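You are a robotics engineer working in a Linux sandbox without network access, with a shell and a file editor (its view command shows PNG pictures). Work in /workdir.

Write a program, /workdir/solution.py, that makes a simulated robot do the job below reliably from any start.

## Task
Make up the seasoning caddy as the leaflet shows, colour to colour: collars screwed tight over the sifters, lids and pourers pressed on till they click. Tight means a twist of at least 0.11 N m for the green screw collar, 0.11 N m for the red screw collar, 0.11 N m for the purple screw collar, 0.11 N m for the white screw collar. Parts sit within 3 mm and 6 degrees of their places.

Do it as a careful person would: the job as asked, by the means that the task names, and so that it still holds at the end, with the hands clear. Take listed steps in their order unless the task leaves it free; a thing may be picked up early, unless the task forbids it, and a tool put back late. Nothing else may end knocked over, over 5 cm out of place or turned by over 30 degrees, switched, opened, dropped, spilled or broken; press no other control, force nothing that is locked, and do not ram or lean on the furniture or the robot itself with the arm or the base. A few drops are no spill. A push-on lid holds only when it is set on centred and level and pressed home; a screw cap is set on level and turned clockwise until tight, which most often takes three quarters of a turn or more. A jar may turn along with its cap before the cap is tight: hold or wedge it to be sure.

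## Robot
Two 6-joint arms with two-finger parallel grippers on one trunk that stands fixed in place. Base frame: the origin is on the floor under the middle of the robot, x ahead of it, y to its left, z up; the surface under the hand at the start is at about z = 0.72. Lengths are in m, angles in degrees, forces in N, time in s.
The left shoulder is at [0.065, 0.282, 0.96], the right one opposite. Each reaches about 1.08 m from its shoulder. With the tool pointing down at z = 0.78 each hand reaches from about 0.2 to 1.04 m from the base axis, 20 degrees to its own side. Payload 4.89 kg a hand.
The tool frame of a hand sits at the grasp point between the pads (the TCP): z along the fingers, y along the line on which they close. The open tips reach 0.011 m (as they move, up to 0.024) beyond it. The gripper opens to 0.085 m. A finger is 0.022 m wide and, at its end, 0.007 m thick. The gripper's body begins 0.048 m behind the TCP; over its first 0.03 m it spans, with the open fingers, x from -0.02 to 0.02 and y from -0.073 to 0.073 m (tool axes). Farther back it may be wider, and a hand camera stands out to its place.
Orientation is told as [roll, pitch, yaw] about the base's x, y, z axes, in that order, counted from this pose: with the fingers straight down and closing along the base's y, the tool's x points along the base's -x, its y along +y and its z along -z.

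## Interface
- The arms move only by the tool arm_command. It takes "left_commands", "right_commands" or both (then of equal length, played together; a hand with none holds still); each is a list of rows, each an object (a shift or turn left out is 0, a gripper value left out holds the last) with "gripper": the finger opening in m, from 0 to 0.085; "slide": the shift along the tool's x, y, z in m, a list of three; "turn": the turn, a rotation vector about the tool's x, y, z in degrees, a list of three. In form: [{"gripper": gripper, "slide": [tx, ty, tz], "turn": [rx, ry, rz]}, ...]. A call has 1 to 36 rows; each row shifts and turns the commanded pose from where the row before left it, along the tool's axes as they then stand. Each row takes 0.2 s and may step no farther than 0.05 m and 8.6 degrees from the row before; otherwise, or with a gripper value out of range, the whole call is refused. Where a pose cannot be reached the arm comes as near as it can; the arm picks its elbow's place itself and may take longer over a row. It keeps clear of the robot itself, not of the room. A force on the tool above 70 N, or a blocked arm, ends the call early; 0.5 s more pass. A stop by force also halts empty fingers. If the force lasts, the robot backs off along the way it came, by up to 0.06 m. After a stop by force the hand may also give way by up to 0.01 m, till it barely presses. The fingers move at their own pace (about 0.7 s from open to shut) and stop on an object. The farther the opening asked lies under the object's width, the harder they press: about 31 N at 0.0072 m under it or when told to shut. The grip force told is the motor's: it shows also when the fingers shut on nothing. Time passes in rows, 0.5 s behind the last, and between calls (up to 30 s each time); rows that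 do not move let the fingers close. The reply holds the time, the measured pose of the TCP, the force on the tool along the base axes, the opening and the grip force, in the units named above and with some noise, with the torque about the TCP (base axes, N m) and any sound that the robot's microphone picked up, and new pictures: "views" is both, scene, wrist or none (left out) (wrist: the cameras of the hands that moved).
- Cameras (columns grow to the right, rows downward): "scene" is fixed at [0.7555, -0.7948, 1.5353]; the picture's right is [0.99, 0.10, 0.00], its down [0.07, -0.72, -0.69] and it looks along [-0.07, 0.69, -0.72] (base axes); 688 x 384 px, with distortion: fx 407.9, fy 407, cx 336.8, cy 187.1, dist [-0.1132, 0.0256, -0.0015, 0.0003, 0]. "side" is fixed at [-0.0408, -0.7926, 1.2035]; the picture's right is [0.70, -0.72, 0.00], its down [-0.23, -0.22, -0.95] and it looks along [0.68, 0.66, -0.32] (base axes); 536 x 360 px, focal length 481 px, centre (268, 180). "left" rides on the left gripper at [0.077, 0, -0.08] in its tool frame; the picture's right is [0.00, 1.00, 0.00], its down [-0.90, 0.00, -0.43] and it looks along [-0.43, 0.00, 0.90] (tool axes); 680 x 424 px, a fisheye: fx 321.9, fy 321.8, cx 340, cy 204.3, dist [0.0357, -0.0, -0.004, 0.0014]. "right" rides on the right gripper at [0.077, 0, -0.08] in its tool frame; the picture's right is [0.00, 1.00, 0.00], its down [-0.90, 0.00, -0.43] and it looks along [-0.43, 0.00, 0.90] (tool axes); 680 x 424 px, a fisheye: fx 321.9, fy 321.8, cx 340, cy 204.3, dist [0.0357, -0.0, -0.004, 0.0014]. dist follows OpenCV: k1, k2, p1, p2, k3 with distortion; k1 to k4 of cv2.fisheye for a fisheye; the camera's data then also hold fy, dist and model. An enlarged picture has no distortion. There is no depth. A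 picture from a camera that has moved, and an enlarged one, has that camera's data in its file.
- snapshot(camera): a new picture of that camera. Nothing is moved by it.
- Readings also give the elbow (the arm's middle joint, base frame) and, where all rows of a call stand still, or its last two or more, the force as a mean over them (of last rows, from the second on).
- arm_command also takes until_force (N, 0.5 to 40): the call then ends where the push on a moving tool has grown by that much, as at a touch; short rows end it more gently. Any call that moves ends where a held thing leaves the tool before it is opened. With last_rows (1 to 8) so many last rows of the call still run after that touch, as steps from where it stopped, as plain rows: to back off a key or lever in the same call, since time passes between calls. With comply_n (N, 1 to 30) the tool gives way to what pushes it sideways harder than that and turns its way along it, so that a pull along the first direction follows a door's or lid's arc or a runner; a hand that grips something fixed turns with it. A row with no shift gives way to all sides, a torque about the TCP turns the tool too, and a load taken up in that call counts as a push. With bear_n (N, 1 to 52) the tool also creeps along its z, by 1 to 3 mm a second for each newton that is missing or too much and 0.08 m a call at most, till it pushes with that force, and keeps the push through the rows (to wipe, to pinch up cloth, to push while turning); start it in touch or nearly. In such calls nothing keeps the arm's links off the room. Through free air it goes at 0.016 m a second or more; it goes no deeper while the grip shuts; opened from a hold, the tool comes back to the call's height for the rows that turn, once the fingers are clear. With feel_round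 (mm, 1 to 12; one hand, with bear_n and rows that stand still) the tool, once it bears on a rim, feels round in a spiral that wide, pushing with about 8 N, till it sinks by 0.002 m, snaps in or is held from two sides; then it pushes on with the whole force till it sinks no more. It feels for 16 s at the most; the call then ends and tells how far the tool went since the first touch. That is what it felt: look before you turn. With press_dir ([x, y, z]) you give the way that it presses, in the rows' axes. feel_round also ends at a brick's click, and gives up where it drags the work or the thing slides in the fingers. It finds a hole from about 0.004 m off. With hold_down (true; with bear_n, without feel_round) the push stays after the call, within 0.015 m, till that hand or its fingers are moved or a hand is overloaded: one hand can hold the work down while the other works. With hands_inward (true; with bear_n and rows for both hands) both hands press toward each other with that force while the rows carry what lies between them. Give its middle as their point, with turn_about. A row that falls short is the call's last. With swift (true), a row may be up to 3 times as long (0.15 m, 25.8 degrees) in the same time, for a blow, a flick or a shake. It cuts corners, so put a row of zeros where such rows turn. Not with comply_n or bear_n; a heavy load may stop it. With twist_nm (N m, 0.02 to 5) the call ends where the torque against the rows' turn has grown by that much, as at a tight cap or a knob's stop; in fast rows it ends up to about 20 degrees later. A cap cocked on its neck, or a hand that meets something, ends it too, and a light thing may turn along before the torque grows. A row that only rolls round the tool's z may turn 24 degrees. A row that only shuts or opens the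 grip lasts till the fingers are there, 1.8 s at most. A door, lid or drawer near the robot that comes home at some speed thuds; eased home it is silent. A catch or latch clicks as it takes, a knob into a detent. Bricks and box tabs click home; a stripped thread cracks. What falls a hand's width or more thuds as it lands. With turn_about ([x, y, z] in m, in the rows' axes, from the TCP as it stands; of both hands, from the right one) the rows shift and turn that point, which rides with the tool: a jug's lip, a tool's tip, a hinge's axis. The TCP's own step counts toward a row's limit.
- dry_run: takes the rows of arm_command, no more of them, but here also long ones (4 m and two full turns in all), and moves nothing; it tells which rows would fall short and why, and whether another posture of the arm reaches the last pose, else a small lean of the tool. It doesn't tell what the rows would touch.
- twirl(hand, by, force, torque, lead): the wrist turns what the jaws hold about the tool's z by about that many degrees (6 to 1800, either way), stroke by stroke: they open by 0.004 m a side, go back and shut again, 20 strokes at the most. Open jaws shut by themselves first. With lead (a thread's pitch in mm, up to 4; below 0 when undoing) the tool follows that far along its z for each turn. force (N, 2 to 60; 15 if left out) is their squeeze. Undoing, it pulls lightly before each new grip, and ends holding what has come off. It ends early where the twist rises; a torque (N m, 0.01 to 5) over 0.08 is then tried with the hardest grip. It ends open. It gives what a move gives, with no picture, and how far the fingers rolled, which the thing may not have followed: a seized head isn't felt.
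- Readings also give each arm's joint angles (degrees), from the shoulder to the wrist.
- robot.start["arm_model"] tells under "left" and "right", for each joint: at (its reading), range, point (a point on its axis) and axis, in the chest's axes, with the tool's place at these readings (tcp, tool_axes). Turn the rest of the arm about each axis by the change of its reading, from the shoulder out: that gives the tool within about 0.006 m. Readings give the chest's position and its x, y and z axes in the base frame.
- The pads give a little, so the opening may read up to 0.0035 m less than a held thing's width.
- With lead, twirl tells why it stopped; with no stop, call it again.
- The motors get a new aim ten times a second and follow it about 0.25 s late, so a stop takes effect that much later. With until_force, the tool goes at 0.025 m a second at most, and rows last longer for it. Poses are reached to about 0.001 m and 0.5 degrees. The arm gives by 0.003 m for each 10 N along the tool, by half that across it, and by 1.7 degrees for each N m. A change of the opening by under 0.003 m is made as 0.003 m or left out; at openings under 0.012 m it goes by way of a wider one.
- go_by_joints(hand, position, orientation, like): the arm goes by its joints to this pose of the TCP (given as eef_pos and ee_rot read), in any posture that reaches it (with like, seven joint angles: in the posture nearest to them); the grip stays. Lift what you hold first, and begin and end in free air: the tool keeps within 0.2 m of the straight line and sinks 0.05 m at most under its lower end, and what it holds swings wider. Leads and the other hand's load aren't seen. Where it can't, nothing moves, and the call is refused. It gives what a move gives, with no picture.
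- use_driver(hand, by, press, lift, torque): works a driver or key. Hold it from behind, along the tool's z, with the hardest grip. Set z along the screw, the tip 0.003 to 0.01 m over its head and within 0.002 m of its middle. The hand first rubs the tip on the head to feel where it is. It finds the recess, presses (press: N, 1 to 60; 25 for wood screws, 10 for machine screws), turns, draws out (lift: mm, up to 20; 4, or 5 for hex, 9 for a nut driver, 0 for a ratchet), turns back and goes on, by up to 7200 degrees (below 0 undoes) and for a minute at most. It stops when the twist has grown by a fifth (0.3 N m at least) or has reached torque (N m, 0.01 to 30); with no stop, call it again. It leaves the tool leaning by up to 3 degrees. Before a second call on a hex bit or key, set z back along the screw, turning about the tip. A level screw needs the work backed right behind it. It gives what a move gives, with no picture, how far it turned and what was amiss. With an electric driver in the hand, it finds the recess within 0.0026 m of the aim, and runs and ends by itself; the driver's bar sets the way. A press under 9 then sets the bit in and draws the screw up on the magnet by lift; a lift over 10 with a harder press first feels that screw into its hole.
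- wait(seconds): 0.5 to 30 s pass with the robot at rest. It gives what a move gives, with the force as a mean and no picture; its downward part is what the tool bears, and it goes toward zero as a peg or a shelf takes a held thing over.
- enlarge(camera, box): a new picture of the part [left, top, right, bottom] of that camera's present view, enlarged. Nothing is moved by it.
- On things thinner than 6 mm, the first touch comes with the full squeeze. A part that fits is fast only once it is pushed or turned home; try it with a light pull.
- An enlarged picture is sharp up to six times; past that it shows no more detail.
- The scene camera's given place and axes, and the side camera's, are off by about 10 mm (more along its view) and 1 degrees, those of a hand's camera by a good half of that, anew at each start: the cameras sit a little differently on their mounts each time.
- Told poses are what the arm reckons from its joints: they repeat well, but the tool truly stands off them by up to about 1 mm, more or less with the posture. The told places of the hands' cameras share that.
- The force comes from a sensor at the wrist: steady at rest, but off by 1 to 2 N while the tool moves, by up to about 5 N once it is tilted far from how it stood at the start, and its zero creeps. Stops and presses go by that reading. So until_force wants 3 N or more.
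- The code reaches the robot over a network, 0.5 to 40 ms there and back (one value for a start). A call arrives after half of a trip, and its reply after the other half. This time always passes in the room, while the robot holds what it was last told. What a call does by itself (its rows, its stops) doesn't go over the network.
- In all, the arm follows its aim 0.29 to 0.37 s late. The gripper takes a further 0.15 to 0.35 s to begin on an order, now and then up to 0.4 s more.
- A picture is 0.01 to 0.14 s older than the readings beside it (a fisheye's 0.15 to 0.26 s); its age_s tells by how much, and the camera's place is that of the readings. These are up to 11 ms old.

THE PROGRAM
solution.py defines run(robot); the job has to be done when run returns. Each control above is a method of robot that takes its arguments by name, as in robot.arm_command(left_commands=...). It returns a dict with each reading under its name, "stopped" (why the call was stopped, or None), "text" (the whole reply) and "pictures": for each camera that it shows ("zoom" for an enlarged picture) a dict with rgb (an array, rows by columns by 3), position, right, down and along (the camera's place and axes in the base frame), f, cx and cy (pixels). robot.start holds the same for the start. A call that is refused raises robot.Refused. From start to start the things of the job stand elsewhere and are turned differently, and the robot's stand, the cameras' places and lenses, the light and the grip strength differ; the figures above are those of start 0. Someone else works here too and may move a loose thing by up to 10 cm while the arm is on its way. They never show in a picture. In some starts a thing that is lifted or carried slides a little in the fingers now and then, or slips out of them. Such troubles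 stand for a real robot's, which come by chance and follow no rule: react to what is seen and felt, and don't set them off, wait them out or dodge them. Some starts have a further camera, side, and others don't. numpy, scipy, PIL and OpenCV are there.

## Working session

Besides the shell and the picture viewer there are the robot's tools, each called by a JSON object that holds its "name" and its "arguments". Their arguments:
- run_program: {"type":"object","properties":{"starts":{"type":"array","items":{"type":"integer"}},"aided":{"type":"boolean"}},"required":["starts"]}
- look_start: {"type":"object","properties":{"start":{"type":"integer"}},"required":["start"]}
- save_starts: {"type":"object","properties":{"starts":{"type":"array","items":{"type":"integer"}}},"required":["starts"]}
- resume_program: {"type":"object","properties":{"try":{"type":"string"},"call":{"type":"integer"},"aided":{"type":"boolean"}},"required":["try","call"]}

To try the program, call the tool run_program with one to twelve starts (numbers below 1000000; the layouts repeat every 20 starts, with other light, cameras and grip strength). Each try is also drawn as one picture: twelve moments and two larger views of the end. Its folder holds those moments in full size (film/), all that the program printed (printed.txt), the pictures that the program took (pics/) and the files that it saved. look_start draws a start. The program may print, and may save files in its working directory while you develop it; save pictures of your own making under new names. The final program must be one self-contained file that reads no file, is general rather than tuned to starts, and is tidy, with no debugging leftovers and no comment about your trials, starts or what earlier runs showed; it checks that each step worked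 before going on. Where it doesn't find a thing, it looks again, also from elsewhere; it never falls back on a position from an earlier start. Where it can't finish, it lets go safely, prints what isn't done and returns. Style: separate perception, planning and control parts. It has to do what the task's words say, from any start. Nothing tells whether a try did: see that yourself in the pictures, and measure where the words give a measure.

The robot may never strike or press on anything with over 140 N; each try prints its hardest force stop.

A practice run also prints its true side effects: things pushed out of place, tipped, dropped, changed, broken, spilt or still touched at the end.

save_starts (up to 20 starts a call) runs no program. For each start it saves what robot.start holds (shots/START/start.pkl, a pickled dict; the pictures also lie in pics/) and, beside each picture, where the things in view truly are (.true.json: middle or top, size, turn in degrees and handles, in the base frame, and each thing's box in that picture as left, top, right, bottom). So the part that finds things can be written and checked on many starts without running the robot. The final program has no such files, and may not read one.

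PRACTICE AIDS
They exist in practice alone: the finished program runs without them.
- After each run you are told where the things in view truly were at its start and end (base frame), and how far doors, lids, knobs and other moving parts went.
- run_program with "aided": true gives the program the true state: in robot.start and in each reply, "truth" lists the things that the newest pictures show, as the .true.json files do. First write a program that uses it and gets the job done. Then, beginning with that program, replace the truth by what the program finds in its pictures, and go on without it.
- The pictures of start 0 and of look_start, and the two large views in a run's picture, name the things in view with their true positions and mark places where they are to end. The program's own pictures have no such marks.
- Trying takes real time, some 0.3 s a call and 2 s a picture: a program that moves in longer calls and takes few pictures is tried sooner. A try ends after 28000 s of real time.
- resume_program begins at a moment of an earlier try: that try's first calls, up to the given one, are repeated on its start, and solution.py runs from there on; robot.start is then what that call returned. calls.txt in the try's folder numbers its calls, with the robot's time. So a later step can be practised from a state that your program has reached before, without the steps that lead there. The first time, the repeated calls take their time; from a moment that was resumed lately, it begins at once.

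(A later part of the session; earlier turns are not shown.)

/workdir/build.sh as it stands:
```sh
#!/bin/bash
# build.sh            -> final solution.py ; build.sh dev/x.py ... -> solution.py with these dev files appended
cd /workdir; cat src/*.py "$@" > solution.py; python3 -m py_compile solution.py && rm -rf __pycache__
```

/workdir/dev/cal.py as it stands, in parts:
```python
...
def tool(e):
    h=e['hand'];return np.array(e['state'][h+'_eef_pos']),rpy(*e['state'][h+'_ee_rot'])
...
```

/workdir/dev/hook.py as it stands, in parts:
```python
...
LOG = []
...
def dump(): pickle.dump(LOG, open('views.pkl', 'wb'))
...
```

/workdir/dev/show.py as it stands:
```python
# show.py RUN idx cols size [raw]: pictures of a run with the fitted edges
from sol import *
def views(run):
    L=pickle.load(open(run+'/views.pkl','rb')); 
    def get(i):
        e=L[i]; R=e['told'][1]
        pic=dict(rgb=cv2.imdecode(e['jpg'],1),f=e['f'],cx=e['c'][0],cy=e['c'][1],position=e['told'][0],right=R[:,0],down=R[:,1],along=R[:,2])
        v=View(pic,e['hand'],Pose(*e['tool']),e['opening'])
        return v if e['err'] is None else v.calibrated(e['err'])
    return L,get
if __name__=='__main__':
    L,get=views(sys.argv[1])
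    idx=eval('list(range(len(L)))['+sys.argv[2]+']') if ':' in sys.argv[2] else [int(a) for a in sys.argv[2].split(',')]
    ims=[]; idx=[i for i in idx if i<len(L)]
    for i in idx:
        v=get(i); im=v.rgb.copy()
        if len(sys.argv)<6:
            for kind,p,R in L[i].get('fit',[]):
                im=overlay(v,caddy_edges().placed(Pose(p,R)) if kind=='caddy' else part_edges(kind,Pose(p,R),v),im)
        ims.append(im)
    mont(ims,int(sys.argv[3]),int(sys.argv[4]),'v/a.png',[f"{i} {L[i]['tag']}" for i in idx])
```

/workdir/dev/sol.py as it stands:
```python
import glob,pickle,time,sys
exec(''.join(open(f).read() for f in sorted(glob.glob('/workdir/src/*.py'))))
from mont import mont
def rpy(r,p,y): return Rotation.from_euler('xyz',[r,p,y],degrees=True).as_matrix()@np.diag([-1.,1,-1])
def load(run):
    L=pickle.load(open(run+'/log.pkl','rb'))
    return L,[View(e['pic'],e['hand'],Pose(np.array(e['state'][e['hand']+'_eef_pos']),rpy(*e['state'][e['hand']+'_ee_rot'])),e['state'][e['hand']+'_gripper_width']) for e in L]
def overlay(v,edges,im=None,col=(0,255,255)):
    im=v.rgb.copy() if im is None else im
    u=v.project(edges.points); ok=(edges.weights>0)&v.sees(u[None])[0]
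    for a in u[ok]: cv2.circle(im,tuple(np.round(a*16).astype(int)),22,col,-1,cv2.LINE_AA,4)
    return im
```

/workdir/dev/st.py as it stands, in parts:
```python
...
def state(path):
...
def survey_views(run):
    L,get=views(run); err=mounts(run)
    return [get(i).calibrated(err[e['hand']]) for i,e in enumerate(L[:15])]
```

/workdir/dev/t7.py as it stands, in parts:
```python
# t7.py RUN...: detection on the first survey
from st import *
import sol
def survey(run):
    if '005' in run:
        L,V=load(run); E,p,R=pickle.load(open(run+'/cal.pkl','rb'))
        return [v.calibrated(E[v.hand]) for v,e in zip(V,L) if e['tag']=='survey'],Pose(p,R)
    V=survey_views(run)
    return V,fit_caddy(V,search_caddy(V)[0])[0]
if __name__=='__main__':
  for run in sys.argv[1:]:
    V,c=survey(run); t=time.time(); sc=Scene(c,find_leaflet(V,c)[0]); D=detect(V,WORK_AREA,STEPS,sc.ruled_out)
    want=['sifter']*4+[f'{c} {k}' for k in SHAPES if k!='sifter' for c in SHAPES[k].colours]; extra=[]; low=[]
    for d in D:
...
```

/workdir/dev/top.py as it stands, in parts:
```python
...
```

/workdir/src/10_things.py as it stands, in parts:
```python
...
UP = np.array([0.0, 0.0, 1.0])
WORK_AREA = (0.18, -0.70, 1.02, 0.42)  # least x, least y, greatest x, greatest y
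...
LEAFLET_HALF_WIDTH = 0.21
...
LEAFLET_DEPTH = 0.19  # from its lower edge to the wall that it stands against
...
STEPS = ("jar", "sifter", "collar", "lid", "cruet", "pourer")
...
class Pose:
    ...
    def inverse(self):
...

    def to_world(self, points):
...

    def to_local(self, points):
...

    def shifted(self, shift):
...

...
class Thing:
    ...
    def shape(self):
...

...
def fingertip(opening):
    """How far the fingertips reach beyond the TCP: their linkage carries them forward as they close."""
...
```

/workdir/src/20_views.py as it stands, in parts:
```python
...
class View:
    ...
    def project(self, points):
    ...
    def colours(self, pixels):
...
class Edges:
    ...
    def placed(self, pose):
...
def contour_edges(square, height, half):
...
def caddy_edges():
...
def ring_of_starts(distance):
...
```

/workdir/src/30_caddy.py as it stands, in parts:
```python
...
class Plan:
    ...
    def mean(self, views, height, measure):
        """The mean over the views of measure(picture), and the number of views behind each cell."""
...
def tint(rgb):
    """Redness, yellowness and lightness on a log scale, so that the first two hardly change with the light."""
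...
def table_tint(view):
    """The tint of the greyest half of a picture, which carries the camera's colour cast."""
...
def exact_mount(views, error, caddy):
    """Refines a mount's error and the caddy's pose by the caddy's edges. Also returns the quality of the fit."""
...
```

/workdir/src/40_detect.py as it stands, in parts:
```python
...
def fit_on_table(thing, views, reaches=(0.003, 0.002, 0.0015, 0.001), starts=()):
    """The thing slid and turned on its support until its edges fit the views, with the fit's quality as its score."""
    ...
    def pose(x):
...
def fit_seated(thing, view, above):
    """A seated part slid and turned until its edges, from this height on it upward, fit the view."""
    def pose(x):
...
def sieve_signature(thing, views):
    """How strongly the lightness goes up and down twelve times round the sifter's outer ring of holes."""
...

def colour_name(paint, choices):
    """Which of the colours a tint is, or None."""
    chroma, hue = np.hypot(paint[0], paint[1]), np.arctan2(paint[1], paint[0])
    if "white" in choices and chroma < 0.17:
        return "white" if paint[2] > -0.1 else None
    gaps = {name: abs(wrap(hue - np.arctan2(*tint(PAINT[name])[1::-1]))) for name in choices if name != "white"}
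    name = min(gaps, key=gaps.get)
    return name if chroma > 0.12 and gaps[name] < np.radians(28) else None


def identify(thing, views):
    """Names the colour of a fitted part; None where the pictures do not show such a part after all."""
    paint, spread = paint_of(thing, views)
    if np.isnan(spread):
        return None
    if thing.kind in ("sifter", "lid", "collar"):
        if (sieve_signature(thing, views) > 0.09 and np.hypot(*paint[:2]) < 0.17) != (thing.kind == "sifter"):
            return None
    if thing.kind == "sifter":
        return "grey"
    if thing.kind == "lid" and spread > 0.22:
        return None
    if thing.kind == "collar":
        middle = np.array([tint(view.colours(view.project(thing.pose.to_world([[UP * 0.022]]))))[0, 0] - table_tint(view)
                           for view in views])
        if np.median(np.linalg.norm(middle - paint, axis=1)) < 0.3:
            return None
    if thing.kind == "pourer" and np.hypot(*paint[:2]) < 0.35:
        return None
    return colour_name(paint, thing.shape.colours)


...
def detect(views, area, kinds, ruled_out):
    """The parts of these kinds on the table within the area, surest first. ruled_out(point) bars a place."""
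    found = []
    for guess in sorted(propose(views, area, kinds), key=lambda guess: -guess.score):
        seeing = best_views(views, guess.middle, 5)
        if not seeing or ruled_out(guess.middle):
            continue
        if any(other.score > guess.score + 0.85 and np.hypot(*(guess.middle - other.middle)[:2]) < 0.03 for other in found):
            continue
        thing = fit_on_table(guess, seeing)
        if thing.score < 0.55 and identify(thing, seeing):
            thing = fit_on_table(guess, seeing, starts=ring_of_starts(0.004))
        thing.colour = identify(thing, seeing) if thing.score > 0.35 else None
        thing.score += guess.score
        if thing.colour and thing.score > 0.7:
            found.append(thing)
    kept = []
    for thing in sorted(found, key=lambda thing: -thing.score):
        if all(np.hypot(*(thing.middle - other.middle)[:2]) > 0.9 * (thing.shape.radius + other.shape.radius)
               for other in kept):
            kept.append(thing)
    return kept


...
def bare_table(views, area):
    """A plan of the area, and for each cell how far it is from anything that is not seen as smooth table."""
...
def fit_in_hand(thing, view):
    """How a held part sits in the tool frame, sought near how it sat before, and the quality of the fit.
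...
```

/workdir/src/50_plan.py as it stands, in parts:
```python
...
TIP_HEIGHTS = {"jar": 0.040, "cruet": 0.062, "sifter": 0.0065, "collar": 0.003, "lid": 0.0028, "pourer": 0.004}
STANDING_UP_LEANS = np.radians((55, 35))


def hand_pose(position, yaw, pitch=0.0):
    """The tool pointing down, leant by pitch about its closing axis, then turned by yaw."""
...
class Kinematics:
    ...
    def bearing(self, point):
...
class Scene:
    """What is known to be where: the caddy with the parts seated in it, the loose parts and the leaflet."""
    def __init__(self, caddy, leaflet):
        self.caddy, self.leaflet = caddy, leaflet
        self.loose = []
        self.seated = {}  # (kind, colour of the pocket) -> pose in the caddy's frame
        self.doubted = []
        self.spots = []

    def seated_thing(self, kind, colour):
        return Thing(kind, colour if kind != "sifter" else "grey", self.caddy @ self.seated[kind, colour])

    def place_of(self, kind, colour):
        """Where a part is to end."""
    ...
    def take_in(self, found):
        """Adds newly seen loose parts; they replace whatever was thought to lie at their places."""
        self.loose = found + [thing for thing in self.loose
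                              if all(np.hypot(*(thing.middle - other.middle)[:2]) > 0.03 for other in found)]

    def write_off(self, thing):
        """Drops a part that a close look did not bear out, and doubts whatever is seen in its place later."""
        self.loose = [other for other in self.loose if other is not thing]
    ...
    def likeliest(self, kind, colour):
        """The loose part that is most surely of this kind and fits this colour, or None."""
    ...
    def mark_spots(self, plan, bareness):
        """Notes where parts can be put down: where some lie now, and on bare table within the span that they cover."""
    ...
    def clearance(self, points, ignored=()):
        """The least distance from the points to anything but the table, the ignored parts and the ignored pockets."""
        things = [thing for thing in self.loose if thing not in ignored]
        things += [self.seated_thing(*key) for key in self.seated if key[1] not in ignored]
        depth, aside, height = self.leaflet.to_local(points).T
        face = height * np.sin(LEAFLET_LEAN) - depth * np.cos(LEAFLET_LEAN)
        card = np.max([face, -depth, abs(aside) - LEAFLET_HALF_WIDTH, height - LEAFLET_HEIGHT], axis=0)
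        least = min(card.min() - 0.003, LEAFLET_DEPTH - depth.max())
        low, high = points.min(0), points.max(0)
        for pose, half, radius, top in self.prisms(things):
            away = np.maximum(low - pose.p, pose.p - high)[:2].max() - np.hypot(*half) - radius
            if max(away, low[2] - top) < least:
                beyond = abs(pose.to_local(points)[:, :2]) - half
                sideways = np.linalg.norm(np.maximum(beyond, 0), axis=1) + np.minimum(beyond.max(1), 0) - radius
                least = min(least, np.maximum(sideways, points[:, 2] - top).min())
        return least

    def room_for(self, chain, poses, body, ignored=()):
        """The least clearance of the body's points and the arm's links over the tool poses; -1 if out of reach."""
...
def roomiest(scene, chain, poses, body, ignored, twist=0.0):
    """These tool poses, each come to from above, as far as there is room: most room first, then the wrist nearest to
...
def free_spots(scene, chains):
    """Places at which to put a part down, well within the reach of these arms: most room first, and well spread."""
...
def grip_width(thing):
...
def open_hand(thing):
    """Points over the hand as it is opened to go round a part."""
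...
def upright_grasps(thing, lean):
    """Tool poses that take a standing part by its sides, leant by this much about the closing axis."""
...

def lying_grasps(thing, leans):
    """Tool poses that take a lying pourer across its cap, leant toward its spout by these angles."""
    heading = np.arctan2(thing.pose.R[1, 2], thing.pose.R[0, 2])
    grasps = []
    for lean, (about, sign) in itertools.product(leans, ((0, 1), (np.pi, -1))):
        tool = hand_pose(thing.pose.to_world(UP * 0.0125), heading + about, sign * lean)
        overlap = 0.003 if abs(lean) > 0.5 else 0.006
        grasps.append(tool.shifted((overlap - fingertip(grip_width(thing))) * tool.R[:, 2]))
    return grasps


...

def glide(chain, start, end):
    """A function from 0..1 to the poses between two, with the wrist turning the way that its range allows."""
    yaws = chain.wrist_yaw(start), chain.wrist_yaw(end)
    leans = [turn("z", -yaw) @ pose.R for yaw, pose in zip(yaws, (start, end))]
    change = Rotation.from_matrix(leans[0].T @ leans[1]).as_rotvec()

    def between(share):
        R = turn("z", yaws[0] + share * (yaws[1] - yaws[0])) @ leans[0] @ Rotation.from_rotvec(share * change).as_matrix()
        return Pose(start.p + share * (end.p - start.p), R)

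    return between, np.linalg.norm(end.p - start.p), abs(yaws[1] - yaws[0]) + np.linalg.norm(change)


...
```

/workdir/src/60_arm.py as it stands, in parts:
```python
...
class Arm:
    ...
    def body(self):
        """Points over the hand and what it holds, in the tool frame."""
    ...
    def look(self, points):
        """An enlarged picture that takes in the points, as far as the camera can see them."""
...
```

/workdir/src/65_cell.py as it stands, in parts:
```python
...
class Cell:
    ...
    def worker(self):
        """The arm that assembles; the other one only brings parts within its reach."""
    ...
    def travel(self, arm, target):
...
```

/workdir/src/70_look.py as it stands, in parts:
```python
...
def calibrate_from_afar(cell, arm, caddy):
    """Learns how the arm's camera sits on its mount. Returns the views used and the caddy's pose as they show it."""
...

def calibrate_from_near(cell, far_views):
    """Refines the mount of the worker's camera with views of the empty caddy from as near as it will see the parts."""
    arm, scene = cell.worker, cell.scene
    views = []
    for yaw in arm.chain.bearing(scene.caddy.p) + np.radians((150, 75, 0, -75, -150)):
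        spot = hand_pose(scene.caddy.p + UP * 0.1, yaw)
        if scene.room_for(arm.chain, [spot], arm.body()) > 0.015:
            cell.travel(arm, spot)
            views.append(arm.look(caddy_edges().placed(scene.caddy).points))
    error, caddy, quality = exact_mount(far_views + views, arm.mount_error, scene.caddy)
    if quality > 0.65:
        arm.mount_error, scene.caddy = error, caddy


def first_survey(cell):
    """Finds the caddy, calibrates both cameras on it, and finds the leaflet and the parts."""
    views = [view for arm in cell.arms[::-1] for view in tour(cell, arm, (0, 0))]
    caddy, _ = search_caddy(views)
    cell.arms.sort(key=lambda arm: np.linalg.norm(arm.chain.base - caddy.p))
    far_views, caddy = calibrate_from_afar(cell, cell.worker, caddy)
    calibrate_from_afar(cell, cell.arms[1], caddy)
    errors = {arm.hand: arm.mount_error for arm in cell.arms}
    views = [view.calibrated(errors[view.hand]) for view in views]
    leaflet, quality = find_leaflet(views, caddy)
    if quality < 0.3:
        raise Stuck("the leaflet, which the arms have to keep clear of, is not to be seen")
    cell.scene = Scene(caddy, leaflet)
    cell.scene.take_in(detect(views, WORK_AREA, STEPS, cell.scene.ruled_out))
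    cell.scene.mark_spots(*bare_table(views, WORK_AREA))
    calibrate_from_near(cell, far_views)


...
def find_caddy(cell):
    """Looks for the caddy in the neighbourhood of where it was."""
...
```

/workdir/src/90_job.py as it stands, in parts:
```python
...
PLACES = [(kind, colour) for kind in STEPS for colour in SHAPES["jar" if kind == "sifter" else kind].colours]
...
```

```bash
cd /workdir && python3 - <<'EOF'
s=open('src/40_detect.py').read()
s=s.replace("sieve_signature(thing, views) > 0.09","sieve_signature(thing, views) > 0.04")
s=s.replace('''def colour_name(paint, choices):''','''def stands_out(thing, paint, view):
    """Whether a small part's colour ends round it, as that of a piece of wood would not."""
    pixels = view.project(thing.middle + contour_edges(False, 0, thing.shape.radius + 0.012).points)
    gaps = (tint(view.colours(pixels[None]))[0] - table_tint(view) - paint)[:, :2]
    return np.mean(np.linalg.norm(gaps, axis=1) < 0.45 * np.hypot(*paint[:2])) < 0.15


def colour_name(paint, choices):''')
s=s.replace('''    if thing.kind == "pourer" and np.hypot(*paint[:2]) < 0.35:
        return None
''','''    if thing.kind == "pourer" and (np.hypot(*paint[:2]) < 0.3 or not any(stands_out(thing, paint, view) for view in views)):
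        return None
''')
s=s.replace('''        thing.colour = identify(thing, seeing) if thing.score > 0.35 else None
        thing.score += guess.score
        if thing.colour and thing.score > 0.7:
            found.append(thing)
''','''        thing.colour = identify(thing, seeing) if thing.score > 0.25 else None
        if thing.colour:
            quality = np.median([fit_on_table(thing, [view], (0.002, 0.0015, 0.001)).score for view in seeing[:3]])
            thing.score = guess.score + quality
            if quality > 0.42 and thing.score > 0.68:
                found.append(thing)
''')
open('src/40_detect.py','w').write(s)
EOF
PYTHONPATH=$PYTHONPATH:dev python3 dev/t7.py runs/022_* | cut -c1-330 & PYTHONPATH=$PYTHONPATH:dev python3 dev/t7.py runs/005_start{1,3,4,6,8} | cut -c1-330; wait
```

```text
005_start1 missing [] extra [] low [('white collar', 0.93), ('brown cruet', 0.88)] spots 33 13.3
005_start3 missing [] extra [] low [('brown cruet', 1.13), ('brown pourer', 1.01)] spots 134 11.1
005_start4 missing [] extra [] low [('brown pourer', 1.03), ('yellow pourer', 0.94)] spots 36 11.0
005_start6 missing [] extra [] low [('yellow pourer', 1.07), ('brown cruet', 1.06)] spots 45 11.8
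005_start8 missing [] extra [] low [('yellow pourer', 1.06), ('brown pourer', 0.84)] spots 88 14.5
022_start0 missing [] extra [] low [('yellow pourer', 1.03), ('brown pourer', 0.9)] spots 34 14.1
022_start11 missing [] extra [] low [('brown cruet', 1.0), ('brown pourer', 0.77)] spots 49 13.9
022_start13 missing [] extra [] low [('yellow pourer', 0.96), ('purple collar', 0.93)] spots 38 14.5
022_start16 missing [] extra [] low [('brown cruet', 0.98), ('brown pourer', 0.93)] spots 39 16.2
022_start2 missing [] extra [] low [('brown pourer', 1.0), ('brown cruet', 1.0)] spots 55 13.0
022_start5 missing [] extra [] low [('yellow pourer', 1.14), ('brown pourer', 1.0)] spots 47 16.1
022_start7 missing [] extra [] low [('brown pourer', 0.98), ('yellow pourer', 0.96)] spots 41 13.1
022_start9 missing [] extra [] low [('brown cruet', 1.0), ('brown pourer', 0.89)] spots 67 18.3
```

```bash
cd /workdir && cat > dev/t11.py <<'EOF'
# in-hand refit of pourers along the recorded sequences
from st import *
import glob
for run in sorted(glob.glob('runs/022_*')):
    L,get=views(run); last=None; out=[]
    for i,e in enumerate(L):
        for kind,p,R in e.get('fit',[])[-1:]:
            if kind!='pourer': continue
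            v=get(i)
            if e['tag']=='confirm':
                t=fit_on_table(Thing('pourer','',Pose(p,R)),[v],(0.003, 0.002, 0.0015, 0.001, 0.0007, 0.0005), ring_of_starts(0.004))
                last=v.tool.inverse()@t.pose; last=last.shifted((0,-last.p[1],0)); out.append(f"| {i} T{t.score:.2f}")
            if e['tag']=='measure_seated': out.append(f"S{fit_seated(Thing('pourer','',Pose(p,R)),v,-1).score:.2f}")
            if e['tag']=='seen_in_hand':
                P,q=fit_in_hand(Thing('pourer','',last),v); d=P.p-last.p; a=np.degrees(Rotation.from_matrix(P.R@last.R.T).as_rotvec())[1]
                out.append(f"{q:.2f}"+(f"({i}:{d[0]*1e3:.1f},{d[2]*1e3:.1f},{a:.1f})" if abs(d).max()>.0006 or abs(a)>.5 else '')); last=P
    print(run,' '.join(out))
EOF
PYTHONPATH=$PYTHONPATH:dev python3 dev/t11.py
```

```text
runs/022_start0 | 42 T0.78 | 43 T0.79 0.80 0.88 | 46 T0.80 | 47 T0.80 0.80 0.89 | 50 T0.83 | 51 T0.79 0.84 0.88 0.86 0.90 0.84 S0.69 S0.77 S0.78 | 66 T0.77 | 67 T0.63 0.87(68:0.9,0.0,-0.0) 0.87 | 70 T0.88 | 71 T0.83 0.76(72:-0.8,0.0,0.0) 0.73 | 74 T0.89 | 75 T0.89 0.91 0.90 0.90 0.91(82:0.1,0.2,1.6) 0.90 0.90(86:1.0,-0.4,4.0) 0.88 0.87 0.85 0.89 0.83 S0.86
runs/022_start11 | 56 T0.82 | 57 T0.81 0.89 0.83 | 60 T0.78 | 61 T0.89 0.86(62:-0.9,0.0,0.0) 0.87 | 64 T0.76 | 65 T0.85 | 69 T0.80 | 70 T0.79 | 74 T0.79 | 75 T0.78 | 79 T0.78 | 80 T0.88 0.86(81:-0.0,-1.3,-0.1) 0.87 | 83 T0.77 | 84 T0.90 0.81(85:-0.7,0.0,0.0) 0.84 | 87 T0.76 | 88 T0.74 0.79 0.85 | 91 T0.13
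runs/022_start13 | 46 T0.70 | 47 T0.73 0.78(48:-1.0,0.0,0.0) 0.84 | 50 T0.79 | 51 T0.71 0.71(52:-0.1,1.3,-0.1) 0.82 | 54 T0.80 | 55 T0.72 0.71(56:-1.0,0.0,0.0) 0.80 | 58 T0.76 | 59 T0.76 0.73 0.86 | 62 T0.83 | 63 T0.80 0.84 0.84 0.84 S0.76 | 70 T0.83 | 71 T0.85 0.78 0.86 | 74 T0.92 | 75 T0.85 0.90 0.92 0.84 0.93 0.88 0.92(86:0.7,-0.2,2.5) 0.92 0.90 0.88 0.92 0.90 0.89 0.91 0.92 0.92 S0.84
runs/022_start16 | 46 T0.84 | 47 T0.67 0.83(48:0.9,0.0,0.0) 0.78 | 50 T0.80 | 51 T0.84 0.86(52:-0.7,1.0,0.0) 0.69 | 54 T0.78 | 55 T0.81 0.77 0.86 | 58 T0.76 | 76 T0.75 | 77 T0.79 0.81(78:1.1,0.0,0.0) 0.77 0.78 S0.81 S0.79 S0.69 S0.61 | 90 T0.87 | 94 T0.88 | 95 T0.64 | 99 T0.89 | 100 T0.60 0.89 0.81 | 103 T0.84 | 104 T0.78 0.86 0.76 | 107 T0.87 | 108 T0.86 0.90 0.92 | 111 T0.86 | 112 T0.89 0.86 0.86 0.86 0.85 0.89 0.81 0.86 0.90 0.90 0.88 0.88 0.84
runs/022_start2 | 42 T0.75 | 43 T0.68 0.84(44:-0.5,0.7,0.0) 0.87 0.84 S0.68 S0.73 | 52 T0.09 | 56 T0.87 | 57 T0.91 0.88 0.87 | 60 T0.89 | 61 T0.83 0.90 0.90 0.88 0.90(68:0.8,0.0,4.7) 0.89 0.79 0.72 0.90(76:0.5,-0.1,1.3) 0.87 S0.78
runs/022_start5 | 42 T0.87 | 43 T0.60 0.81(44:2.5,-2.8,0.1) 0.90(45:-0.2,-0.8,-0.6) | 46 T0.84 | 47 T0.87 0.89 0.92 | 50 T0.83 | 51 T0.89 0.90(52:-0.6,0.0,-0.0) 0.90 | 54 T0.89 | 55 T0.86 0.86(56:-0.9,0.0,0.0) 0.85 0.87 S0.80 S0.82 | 64 T0.87 | 65 T0.79 0.80(66:0.0,0.9,-1.1) 0.91 | 68 T0.86 | 69 T0.87 0.83 0.89 | 72 T0.85 | 73 T0.81 0.86 0.91 | 76 T0.85 | 77 T0.83 0.85 0.88 | 80 T0.84 | 81 T0.84 0.81 0.91 | 84 T0.85 | 85 T0.82 0.75 0.90 | 88 T0.85 | 89 T0.77 0.87 0.90 | 92 T0.87 | 93 T0.90
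runs/022_start7 
runs/022_start9 | 42 T0.81 | 43 T0.78 0.83 0.80 | 46 T0.79 | 47 T0.65 0.65 0.58 | 50 T0.82 | 51 T0.74 0.78(52:-1.1,0.0,0.0) 0.83 | 54 T0.77 | 55 T0.68 0.69(56:-1.3,0.0,-0.0) 0.67 | 58 T0.79 | 59 T0.67 0.66 0.68 | 62 T0.74 | 63 T0.66 0.63 0.61(65:-0.8,1.1,0.3) | 66 T0.78 | 67 T0.77 0.80(68:-1.2,0.0,0.0) 0.77 | 70 T0.72 | 71 T0.80 0.63 0.81
```

```bash
cd /workdir && sed -n '/pic 62 /,/pic 79 /p' runs/022_start11/trace.txt | grep -v "^  loose" | cut -c1-200; echo; sed -n '/pic 90 /,$p' runs/022_start11/trace.txt | grep -v "^  loose" | cut -c1-200|head; echo == 16;  sed -n '/pic 57 /,/pic 99 /p' runs/022_start16/trace.txt | grep -v "^  loose" | cut -c1-200; echo == 2; sed -n '/pic 51 /,/pic 56 /p' runs/022_start2/trace.txt | grep -v "^  loose" | cut -c1-200
```

```text
 pic 62 hand brown pourer [-9.1, -0.0, 26.9] d [0.4, -0.0, -1.5] [-0.1, 0.0, -0.1] q 0.69 w 0.0281
# 350.7 put_down right 
# 350.7 recover no room to put the brown pourer down
# 353.1 put_down right 
 pic 63 hand brown pourer [-9.0, 0.1, 26.9] d [0.1, 0.1, 0.0] [0.0, -0.0, -0.6] q 0.69 w 0.0281
    362.4 arm_command {'until_force': 4} [365.1, 41.2, 751.8] F [-1.2, 1.0, 0.2] T [-0.06, -0.22, -0.09] w 0.0281 ['stopped in row 10 (right hand): UF']
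# 365.3 take right brown pourer ([364.1, 39.9, 751.3], 56, 'lean', -35)
 pic 64 table brown pourer [378.3, 62.5, 734.2] d [0.5, 2.4] 0.0 q 0.6
 pic 65 table brown pourer [378.0, 62.2, 734.2] d [-0.4, -0.3] 0.7 q 0.45
# 374.3 recover the brown pourer is not where it was
# 376.2 look_round [372.7, 54.2, 734.2]
# 389.3 take right brown pourer ([364.2, 41.8, 751.1], 56, 'lean', -35)
 pic 69 table brown pourer [378.6, 63.1, 734.0] d [0.8, 0.9] -0.2 q 0.53
 pic 70 table brown pourer [378.3, 62.5, 734.0] d [-0.4, -0.6] 0.8 q 0.41
# 400.5 recover the brown pourer is not where it was
# 402.3 look_round [373.0, 54.8, 734.0]
# 415.5 take right brown pourer ([364.4, 41.6, 751.1], 56, 'lean', -35)
 pic 74 table brown pourer [378.6, 62.9, 734.0] d [0.5, 1.0] -0.2 q 0.54
 pic 75 table brown pourer [378.3, 62.5, 734.0] d [-0.3, -0.4] 0.6 q 0.38
# 426.8 recover the brown pourer is not where it was
# 428.6 look_round [372.9, 54.6, 734.0]
# 440.7 take right brown pourer ([364.3, 41.9, 751.1], 56, 'lean', -35)
 pic 79 table brown pourer [378.3, 62.1, 734.0] d [0.3, -0.1] -0.1 q 0.67

 pic 90 hand brown pourer [9.9, -0.0, 27.7] d [-0.0, 0.1, 0.0] [-0.0, -0.0, 0.0] q 0.84 w 0.0281
    545.1 arm_command {'until_force': 4} [384.7, 46.4, 750.8] F [3.1, 0.5, 2.4] T [-0.1, 0.26, 0.08] w 0.0281 ['stopped in row 9 (right hand): UF']
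# 548.0 take right brown pourer ([385.0, 45.9, 751.3], -24, 'lean', 35)
 pic 91 table brown pourer [366.6, 59.7, 734.2] d [3.9, 3.8] -1.1 q 0.13
# 553.1 withdraw
== 16
 pic 57 hand brown pourer [7.4, -0.5, 31.0] d [0.0, 0.0, 0.0] [0.0, 0.0, -0.7] q 0.59 w 0.0276
    343.2 arm_command {'until_force': 4} [532.5, -416.6, 750.3] F [-1.6, 0.0, 1.5] T [0.04, -0.28, -0.16] w 0.0281 ['stopped in row 9 (right hand): UF']
# 346.3 take right brown pourer ([530.6, -405.1, 747.9], -5, 'lean', 0)
 pic 58 table brown pourer [530.6, -405.3, 720.0] d [0.0, -0.2] 0.0 q 0.4
# 356.7 recover the brown pourer is not where it was
# 358.5 look_round [530.6, -405.1, 730.1]
# 369.9 survey_again (0.03, 0.08)
# 443.9 take right brown pourer ([530.7, -404.5, 747.9], 45, 'lean', 0)
 pic 76 table brown pourer [530.7, -405.0, 720.0] d [-0.0, -0.5] 0.0 q 0.47
 pic 77 table brown pourer [531.0, -404.8, 720.0] d [0.4, 0.2] 0.0 q 0.57
 pic 78 hand brown pourer [2.1, -0.4, 26.3] d [0.8, -0.4, -1.5] [-0.1, -0.4, 0.0] q 0.69 w 0.0284
 pic 79 caddy [539.9, -215.9] d [-0.3, -0.2] -0.0 q 0.95
 pic 80 hand brown pourer [2.1, -0.4, 26.3] d [0.0, 0.0, 0.0] [0.0, 0.0, 0.0] q 0.63 w 0.0284
 pic 81 top brown cruet [580.2, -215.3, 730.0] d [-0.6, 0.8] 0.0 q 0.86
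 pic 82 hand brown pourer [2.1, -0.4, 26.3] d [-0.0, -0.0, 0.0] [0.0, 0.0, 0.0] q 0.61 w 0.0284
    486.9 arm_command {'until_force': 4} [580.9, -213.3, 871.0] F [-0.5, 0.0, 1.3] T [-0.01, -0.02, 0.03] w 0.0284 ['stopped in row 10 (right hand): UF']
    489.3 arm_command {'until_force': 15} [581.1, -213.2, 870.7] F [-0.5, -0.1, 1.9] T [0.01, 0.03, 0.03] w 0.0281 ['stopped in row 10 (right hand): UF']
 pic 83 top brown pourer [580.4, -214.7, 842.0] d [-0.2, 0.8] 0.0 q 0.44
 pic 84 caddy [540.3, -215.9] d [0.3, -0.1] -0.0 q 0.94
 pic 85 top brown pourer [580.7, -214.9, 842.0] d [-0.3, 0.7] 0.0 q 0.44
 pic 86 caddy [540.3, -216.1] d [0.0, -0.2] -0.0 q 0.93
 pic 87 top brown pourer [580.9, -216.0, 842.0] d [-0.1, -0.2] 0.0 q 0.39
 pic 88 caddy [540.2, -215.8] d [-0.1, 0.4] 0.0 q 0.94
 pic 89 top brown pourer [580.7, -215.2, 842.0] d [-0.2, 0.2] 0.0 q 0.51
# 512.7 press_top pourer brown 35
    519.6 arm_command {'until_force': 4} [580.6, -215.3, 887.9] F [-0.3, -0.4, 1.8] T [0.07, -0.02, 0.04] w 0.0144 ['stopped in row 10 (right hand): UF']
    523.7 arm_command {'until_force': 35} [581.3, -215.1, 886.7] F [-1.4, -0.8, 4.0] T [0.06, 0.03, 0.03] w 0.0144 ['heard: snap', 'stopped in row 18 (right hand): UF']
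  proud 0.0
# 525.2 fill pourer yellow
# 525.2 take right yellow pourer ([759.3, -436.6, 751.9], -48, 'lean', 0)
 pic 90 table yellow pourer [768.0, -446.8, 734.0] d [0.3, -0.9] -0.7 q 0.41
# 533.7 recover the yellow pourer is not where it was
# 535.5 look_round [760.9, -438.4, 734.0]
# 548.2 take right yellow pourer ([759.1, -436.7, 751.9], -49, 'lean', 0)
 pic 94 table yellow pourer [767.8, -446.7, 734.0] d [0.6, -0.6] 0.8 q 0.58
 pic 95 table yellow pourer [767.9, -447.2, 734.0] d [0.0, -0.5] -0.7 q 0.41
# 559.9 recover the yellow pourer is not where it was
# 561.7 look_round [761.1, -439.1, 734.0]
# 574.8 take right yellow pourer ([759.1, -436.8, 751.9], 132, 'lean', 0)
 pic 99 table yellow pourer [767.0, -445.2, 734.0] d [-0.5, 0.9] 0.6 q 0.67
== 2
 pic 51 top brown pourer [656.8, -199.3, 842.0] d [0.5, 0.3] 0.0 q 0.45
# 259.8 press_top pourer brown 35
    266.7 arm_command {'until_force': 4} [656.9, -199.3, 887.1] F [-0.4, -0.3, 1.5] T [0.02, -0.04, 0.0] w 0.014 ['stopped in row 9 (right hand): UF']
    271.0 arm_command {'until_force': 35} [657.7, -199.3, 886.0] F [-0.5, -0.4, 2.2] T [-0.01, 0.02, -0.01] w 0.0097 ['heard: snap', 'stopped in row 19 (right hand): UF']
  proud -0.7
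# 272.5 fill pourer yellow
# 272.5 take right yellow pourer ([774.0, -275.3, 751.9], 41, 'lean', 0)
 pic 52 table yellow pourer [782.8, -266.7, 734.0] d [-0.5, 0.3] 1.2 q 0.1
# 280.2 recover the yellow pourer is not where it was
# 282.1 look_round [775.8, -273.7, 734.0]
# 293.1 take right yellow pourer ([757.5, -339.4, 751.1], 75, 'lean', -35)
 pic 56 table yellow pourer [763.7, -316.3, 734.0] d [-0.4, -0.5] -0.2 q 0.79
```

```bash
cd /workdir && python3 - <<'EOF'
s=open('src/50_plan.py').read()
s=s.replace("STANDING_UP_LEANS = np.radians((55, 35))\n","STANDING_UP = ((0, 55), (180, -35))  # a hand's turn and lean in degrees that leave room for its camera before and after\n")
a=s.index('def lying_grasps'); b=s.index('def glide')
s=s[:a]+'''def lying_grasps(thing, attitudes):
    """Tool poses that take a lying pourer across its cap, by their turn from its spout's heading and their lean."""
    heading = np.arctan2(thing.pose.R[1, 2], thing.pose.R[0, 2])
    grasps = []
    for about, lean in np.radians(attitudes):
        along, overlap = (0.0135, 0.003) if abs(lean) > 0.5 else (0.012, 0.006)
        tool = hand_pose(thing.pose.to_world(UP * along), heading + about, lean)
        grasps.append(tool.shifted((overlap - fingertip(grip_width(thing))) * tool.R[:, 2]))
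    return grasps


def ways_to_bring(thing):
    """Ways to move a part that cannot be taken from straight above, best first.

    Each is a list of grasps and the attitude to put it down in. A lying pourer is taken aslant, so that a quarter
    turn of the hand stands it up; where there is no room for that, it is first laid elsewhere.
    """
    if not thing.lying:
        return [(upright_grasps(thing, lean), thing.pose.R) for lean in np.radians((0, 15, -15, 30, -30, 42))]
    return [(lying_grasps(thing, STANDING_UP), np.eye(3))] + [
        (lying_grasps(thing, list(itertools.product((0, 180), leans))), thing.pose.R)
        for leans in ((0,), (20, -20), (40, -35))]


'''+s[b:]
s=s.replace('''        self.spots = []

''','''        self.spots = []
        self.span = (-LEAFLET_HALF_WIDTH, LEAFLET_HALF_WIDTH)  # how far to either side of the leaflet parts were seen

''',1)
s=s.replace('''> 0.03 for other in found)]
''','''> 0.03 for other in found)]
        asides = [*self.span, *(self.leaflet.to_local(thing.middle)[1] for thing in found)]
        self.span = min(asides), max(asides)
''',1)
s=s.replace('''        """The least distance from the points to anything but the table, the ignored parts and the ignored pockets."""
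''','''        """The least distance from the points to anything but the table, the ignored parts and the ignored pockets.

        What stands to the sides of the job's things is not known, so the table is taken to rise there like a bank.
        """
''')
s=s.replace('''        least = min(card.min() - 0.003, LEAFLET_DEPTH - depth.max())
''','''        bank = np.minimum(np.maximum(self.span[0] - aside, aside - self.span[1]) - 0.045, 0.25)
        least = min(card.min() - 0.003, LEAFLET_DEPTH - depth.max(), (height - bank).min())
''')
open('src/50_plan.py','w').write(s)
s=open('src/75_handle.py').read()
s=s.replace("STANDING_UP_LEANS","STANDING_UP")
open('src/75_handle.py','w').write(s)
s=open('src/70_look.py').read()
a=s.index('def calibrate_from_near'); b=s.index('def first_survey')
s=s[:a]+'''def calibrate_from_near(cell, far_views):
    """Refines the mount of the worker's camera with views of the empty caddy from as near as it will see the parts."""
    arm, scene = cell.worker, cell.scene
    for least in (0.85, 0.75, 0.65):
        views = []
        for yaw in arm.chain.bearing(scene.caddy.p) + np.radians((150, 75, 0, -75, -150)):
            spot = hand_pose(scene.caddy.p + UP * 0.1, yaw)
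            if scene.room_for(arm.chain, [spot], arm.body()) > 0.015:
                cell.travel(arm, spot)
                views.append(arm.look(caddy_edges().placed(scene.caddy).points))
        error, caddy, quality = exact_mount(far_views + views, arm.mount_error, scene.caddy)
        if quality > least:
            arm.mount_error, scene.caddy = error, caddy
            return
        find_caddy(cell)
        far_views, scene.caddy = calibrate_from_afar(cell, arm, scene.caddy)


'''+s[b:]
open('src/70_look.py','w').write(s)
EOF
cat > dev/t12.py <<'EOF'
# feasibility of the whole job on saved first surveys (planning only)
from st import *
def plan_all(run):
    sc,ch=state(run+'/s_survey.pkl'); D=sc.loose; V=survey_views(run)
    sc=Scene(sc.caddy,sc.leaflet); sc.take_in(detect(V,WORK_AREA,STEPS,sc.ruled_out)); sc.mark_spots(*bare_table(V,WORK_AREA)); out=[]
    W=ch['right']
    for kind,colour in PLACES:
        t=sc.likeliest(kind,colour)
        if t is None: out.append(f'NO {kind} {colour}'); continue
        if t.lying or not roomiest(sc,W,upright_grasps(t,0),open_hand(t),[t]):
            way=next(((i,h) for i,(g,a) in enumerate(ways_to_bring(t)) for h in ('right','left') if roomiest(sc,ch[h],g,open_hand(t),[t])),None)
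            out.append(f'{t}:{way}')
        sc.loose.remove(t); sc.seated[kind,colour]=sc.caddy.inverse()@sc.place_of(kind,colour)
    print(run,out,len(free_spots(sc,[W])))
for run in sys.argv[1:]: plan_all(run)
EOF
PYTHONPATH=$PYTHONPATH:dev python3 dev/t12.py runs/022_start{0,2,5,7} & PYTHONPATH=$PYTHONPATH:dev python3 dev/t12.py runs/022_start{9,11,13,16}; wait
```

```text
runs/022_start0 ["sifter:(0, 'left')", "sifter:(0, 'left')", "white lid:(0, 'left')", "red lid:(1, 'left')", "brown pourer:(1, 'right')", "yellow pourer:(1, 'right')"] 12
runs/022_start2 ["green collar:(0, 'left')", "yellow pourer:(1, 'right')"] 12
runs/022_start5 ["sifter:(0, 'left')", "sifter:(2, 'left')", "white collar:(0, 'left')", "green collar:(0, 'left')", "green lid:(0, 'left')", "brown pourer:(0, 'right')", "yellow pourer:(0, 'right')"] 12
runs/022_start7 ["sifter:(0, 'left')", "brown pourer:(2, 'right')", "yellow pourer:(0, 'right')"] 12
runs/022_start9 ["red jar:(0, 'left')", "sifter:(0, 'left')", "sifter:(0, 'left')", "white lid:(0, 'left')", "purple lid:(0, 'left')", "brown pourer:(0, 'right')", "yellow pourer:(1, 'right')"] 12
runs/022_start11 ["purple jar:(0, 'left')", "sifter:(1, 'right')", "white lid:(2, 'left')", "brown pourer:(1, 'right')", "yellow pourer:(0, 'right')"] 12
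runs/022_start13 ["sifter:(0, 'left')", "purple collar:(0, 'left')", "green collar:(0, 'left')", "green lid:(0, 'left')", "yellow cruet:(2, 'right')", "brown pourer:(2, 'right')", "yellow pourer:(1, 'right')"] 12
runs/022_start16 ["green jar:(0, 'left')", "brown pourer:(1, 'right')", "yellow pourer:(1, 'right')"] 12
```

```bash
cd /workdir && du -sh runs/* | sort -h | tail -5; df -h . | tail -1; cat >> dev/hook.py <<'EOF'
_recover = recover
def recover(cell, setback):
    n = len(LOG); pic = cell.worker.robot.enlarge(camera='scene', box=[150, 40, 560, 384])['pictures']['zoom']['rgb']
    cv2.imwrite(f'rec_{n}.jpg', pic[..., ::-1]); dump()
    return _recover(cell, setback)
EOF
./build.sh dev/hook.py
```

```text
85M	runs/022_start5
99M	runs/022_start16
100M	runs/022_start13
141M	runs/019_start0
190M	runs/020_start0
/dev/vda        252G  3.2G   78G   4% /
```

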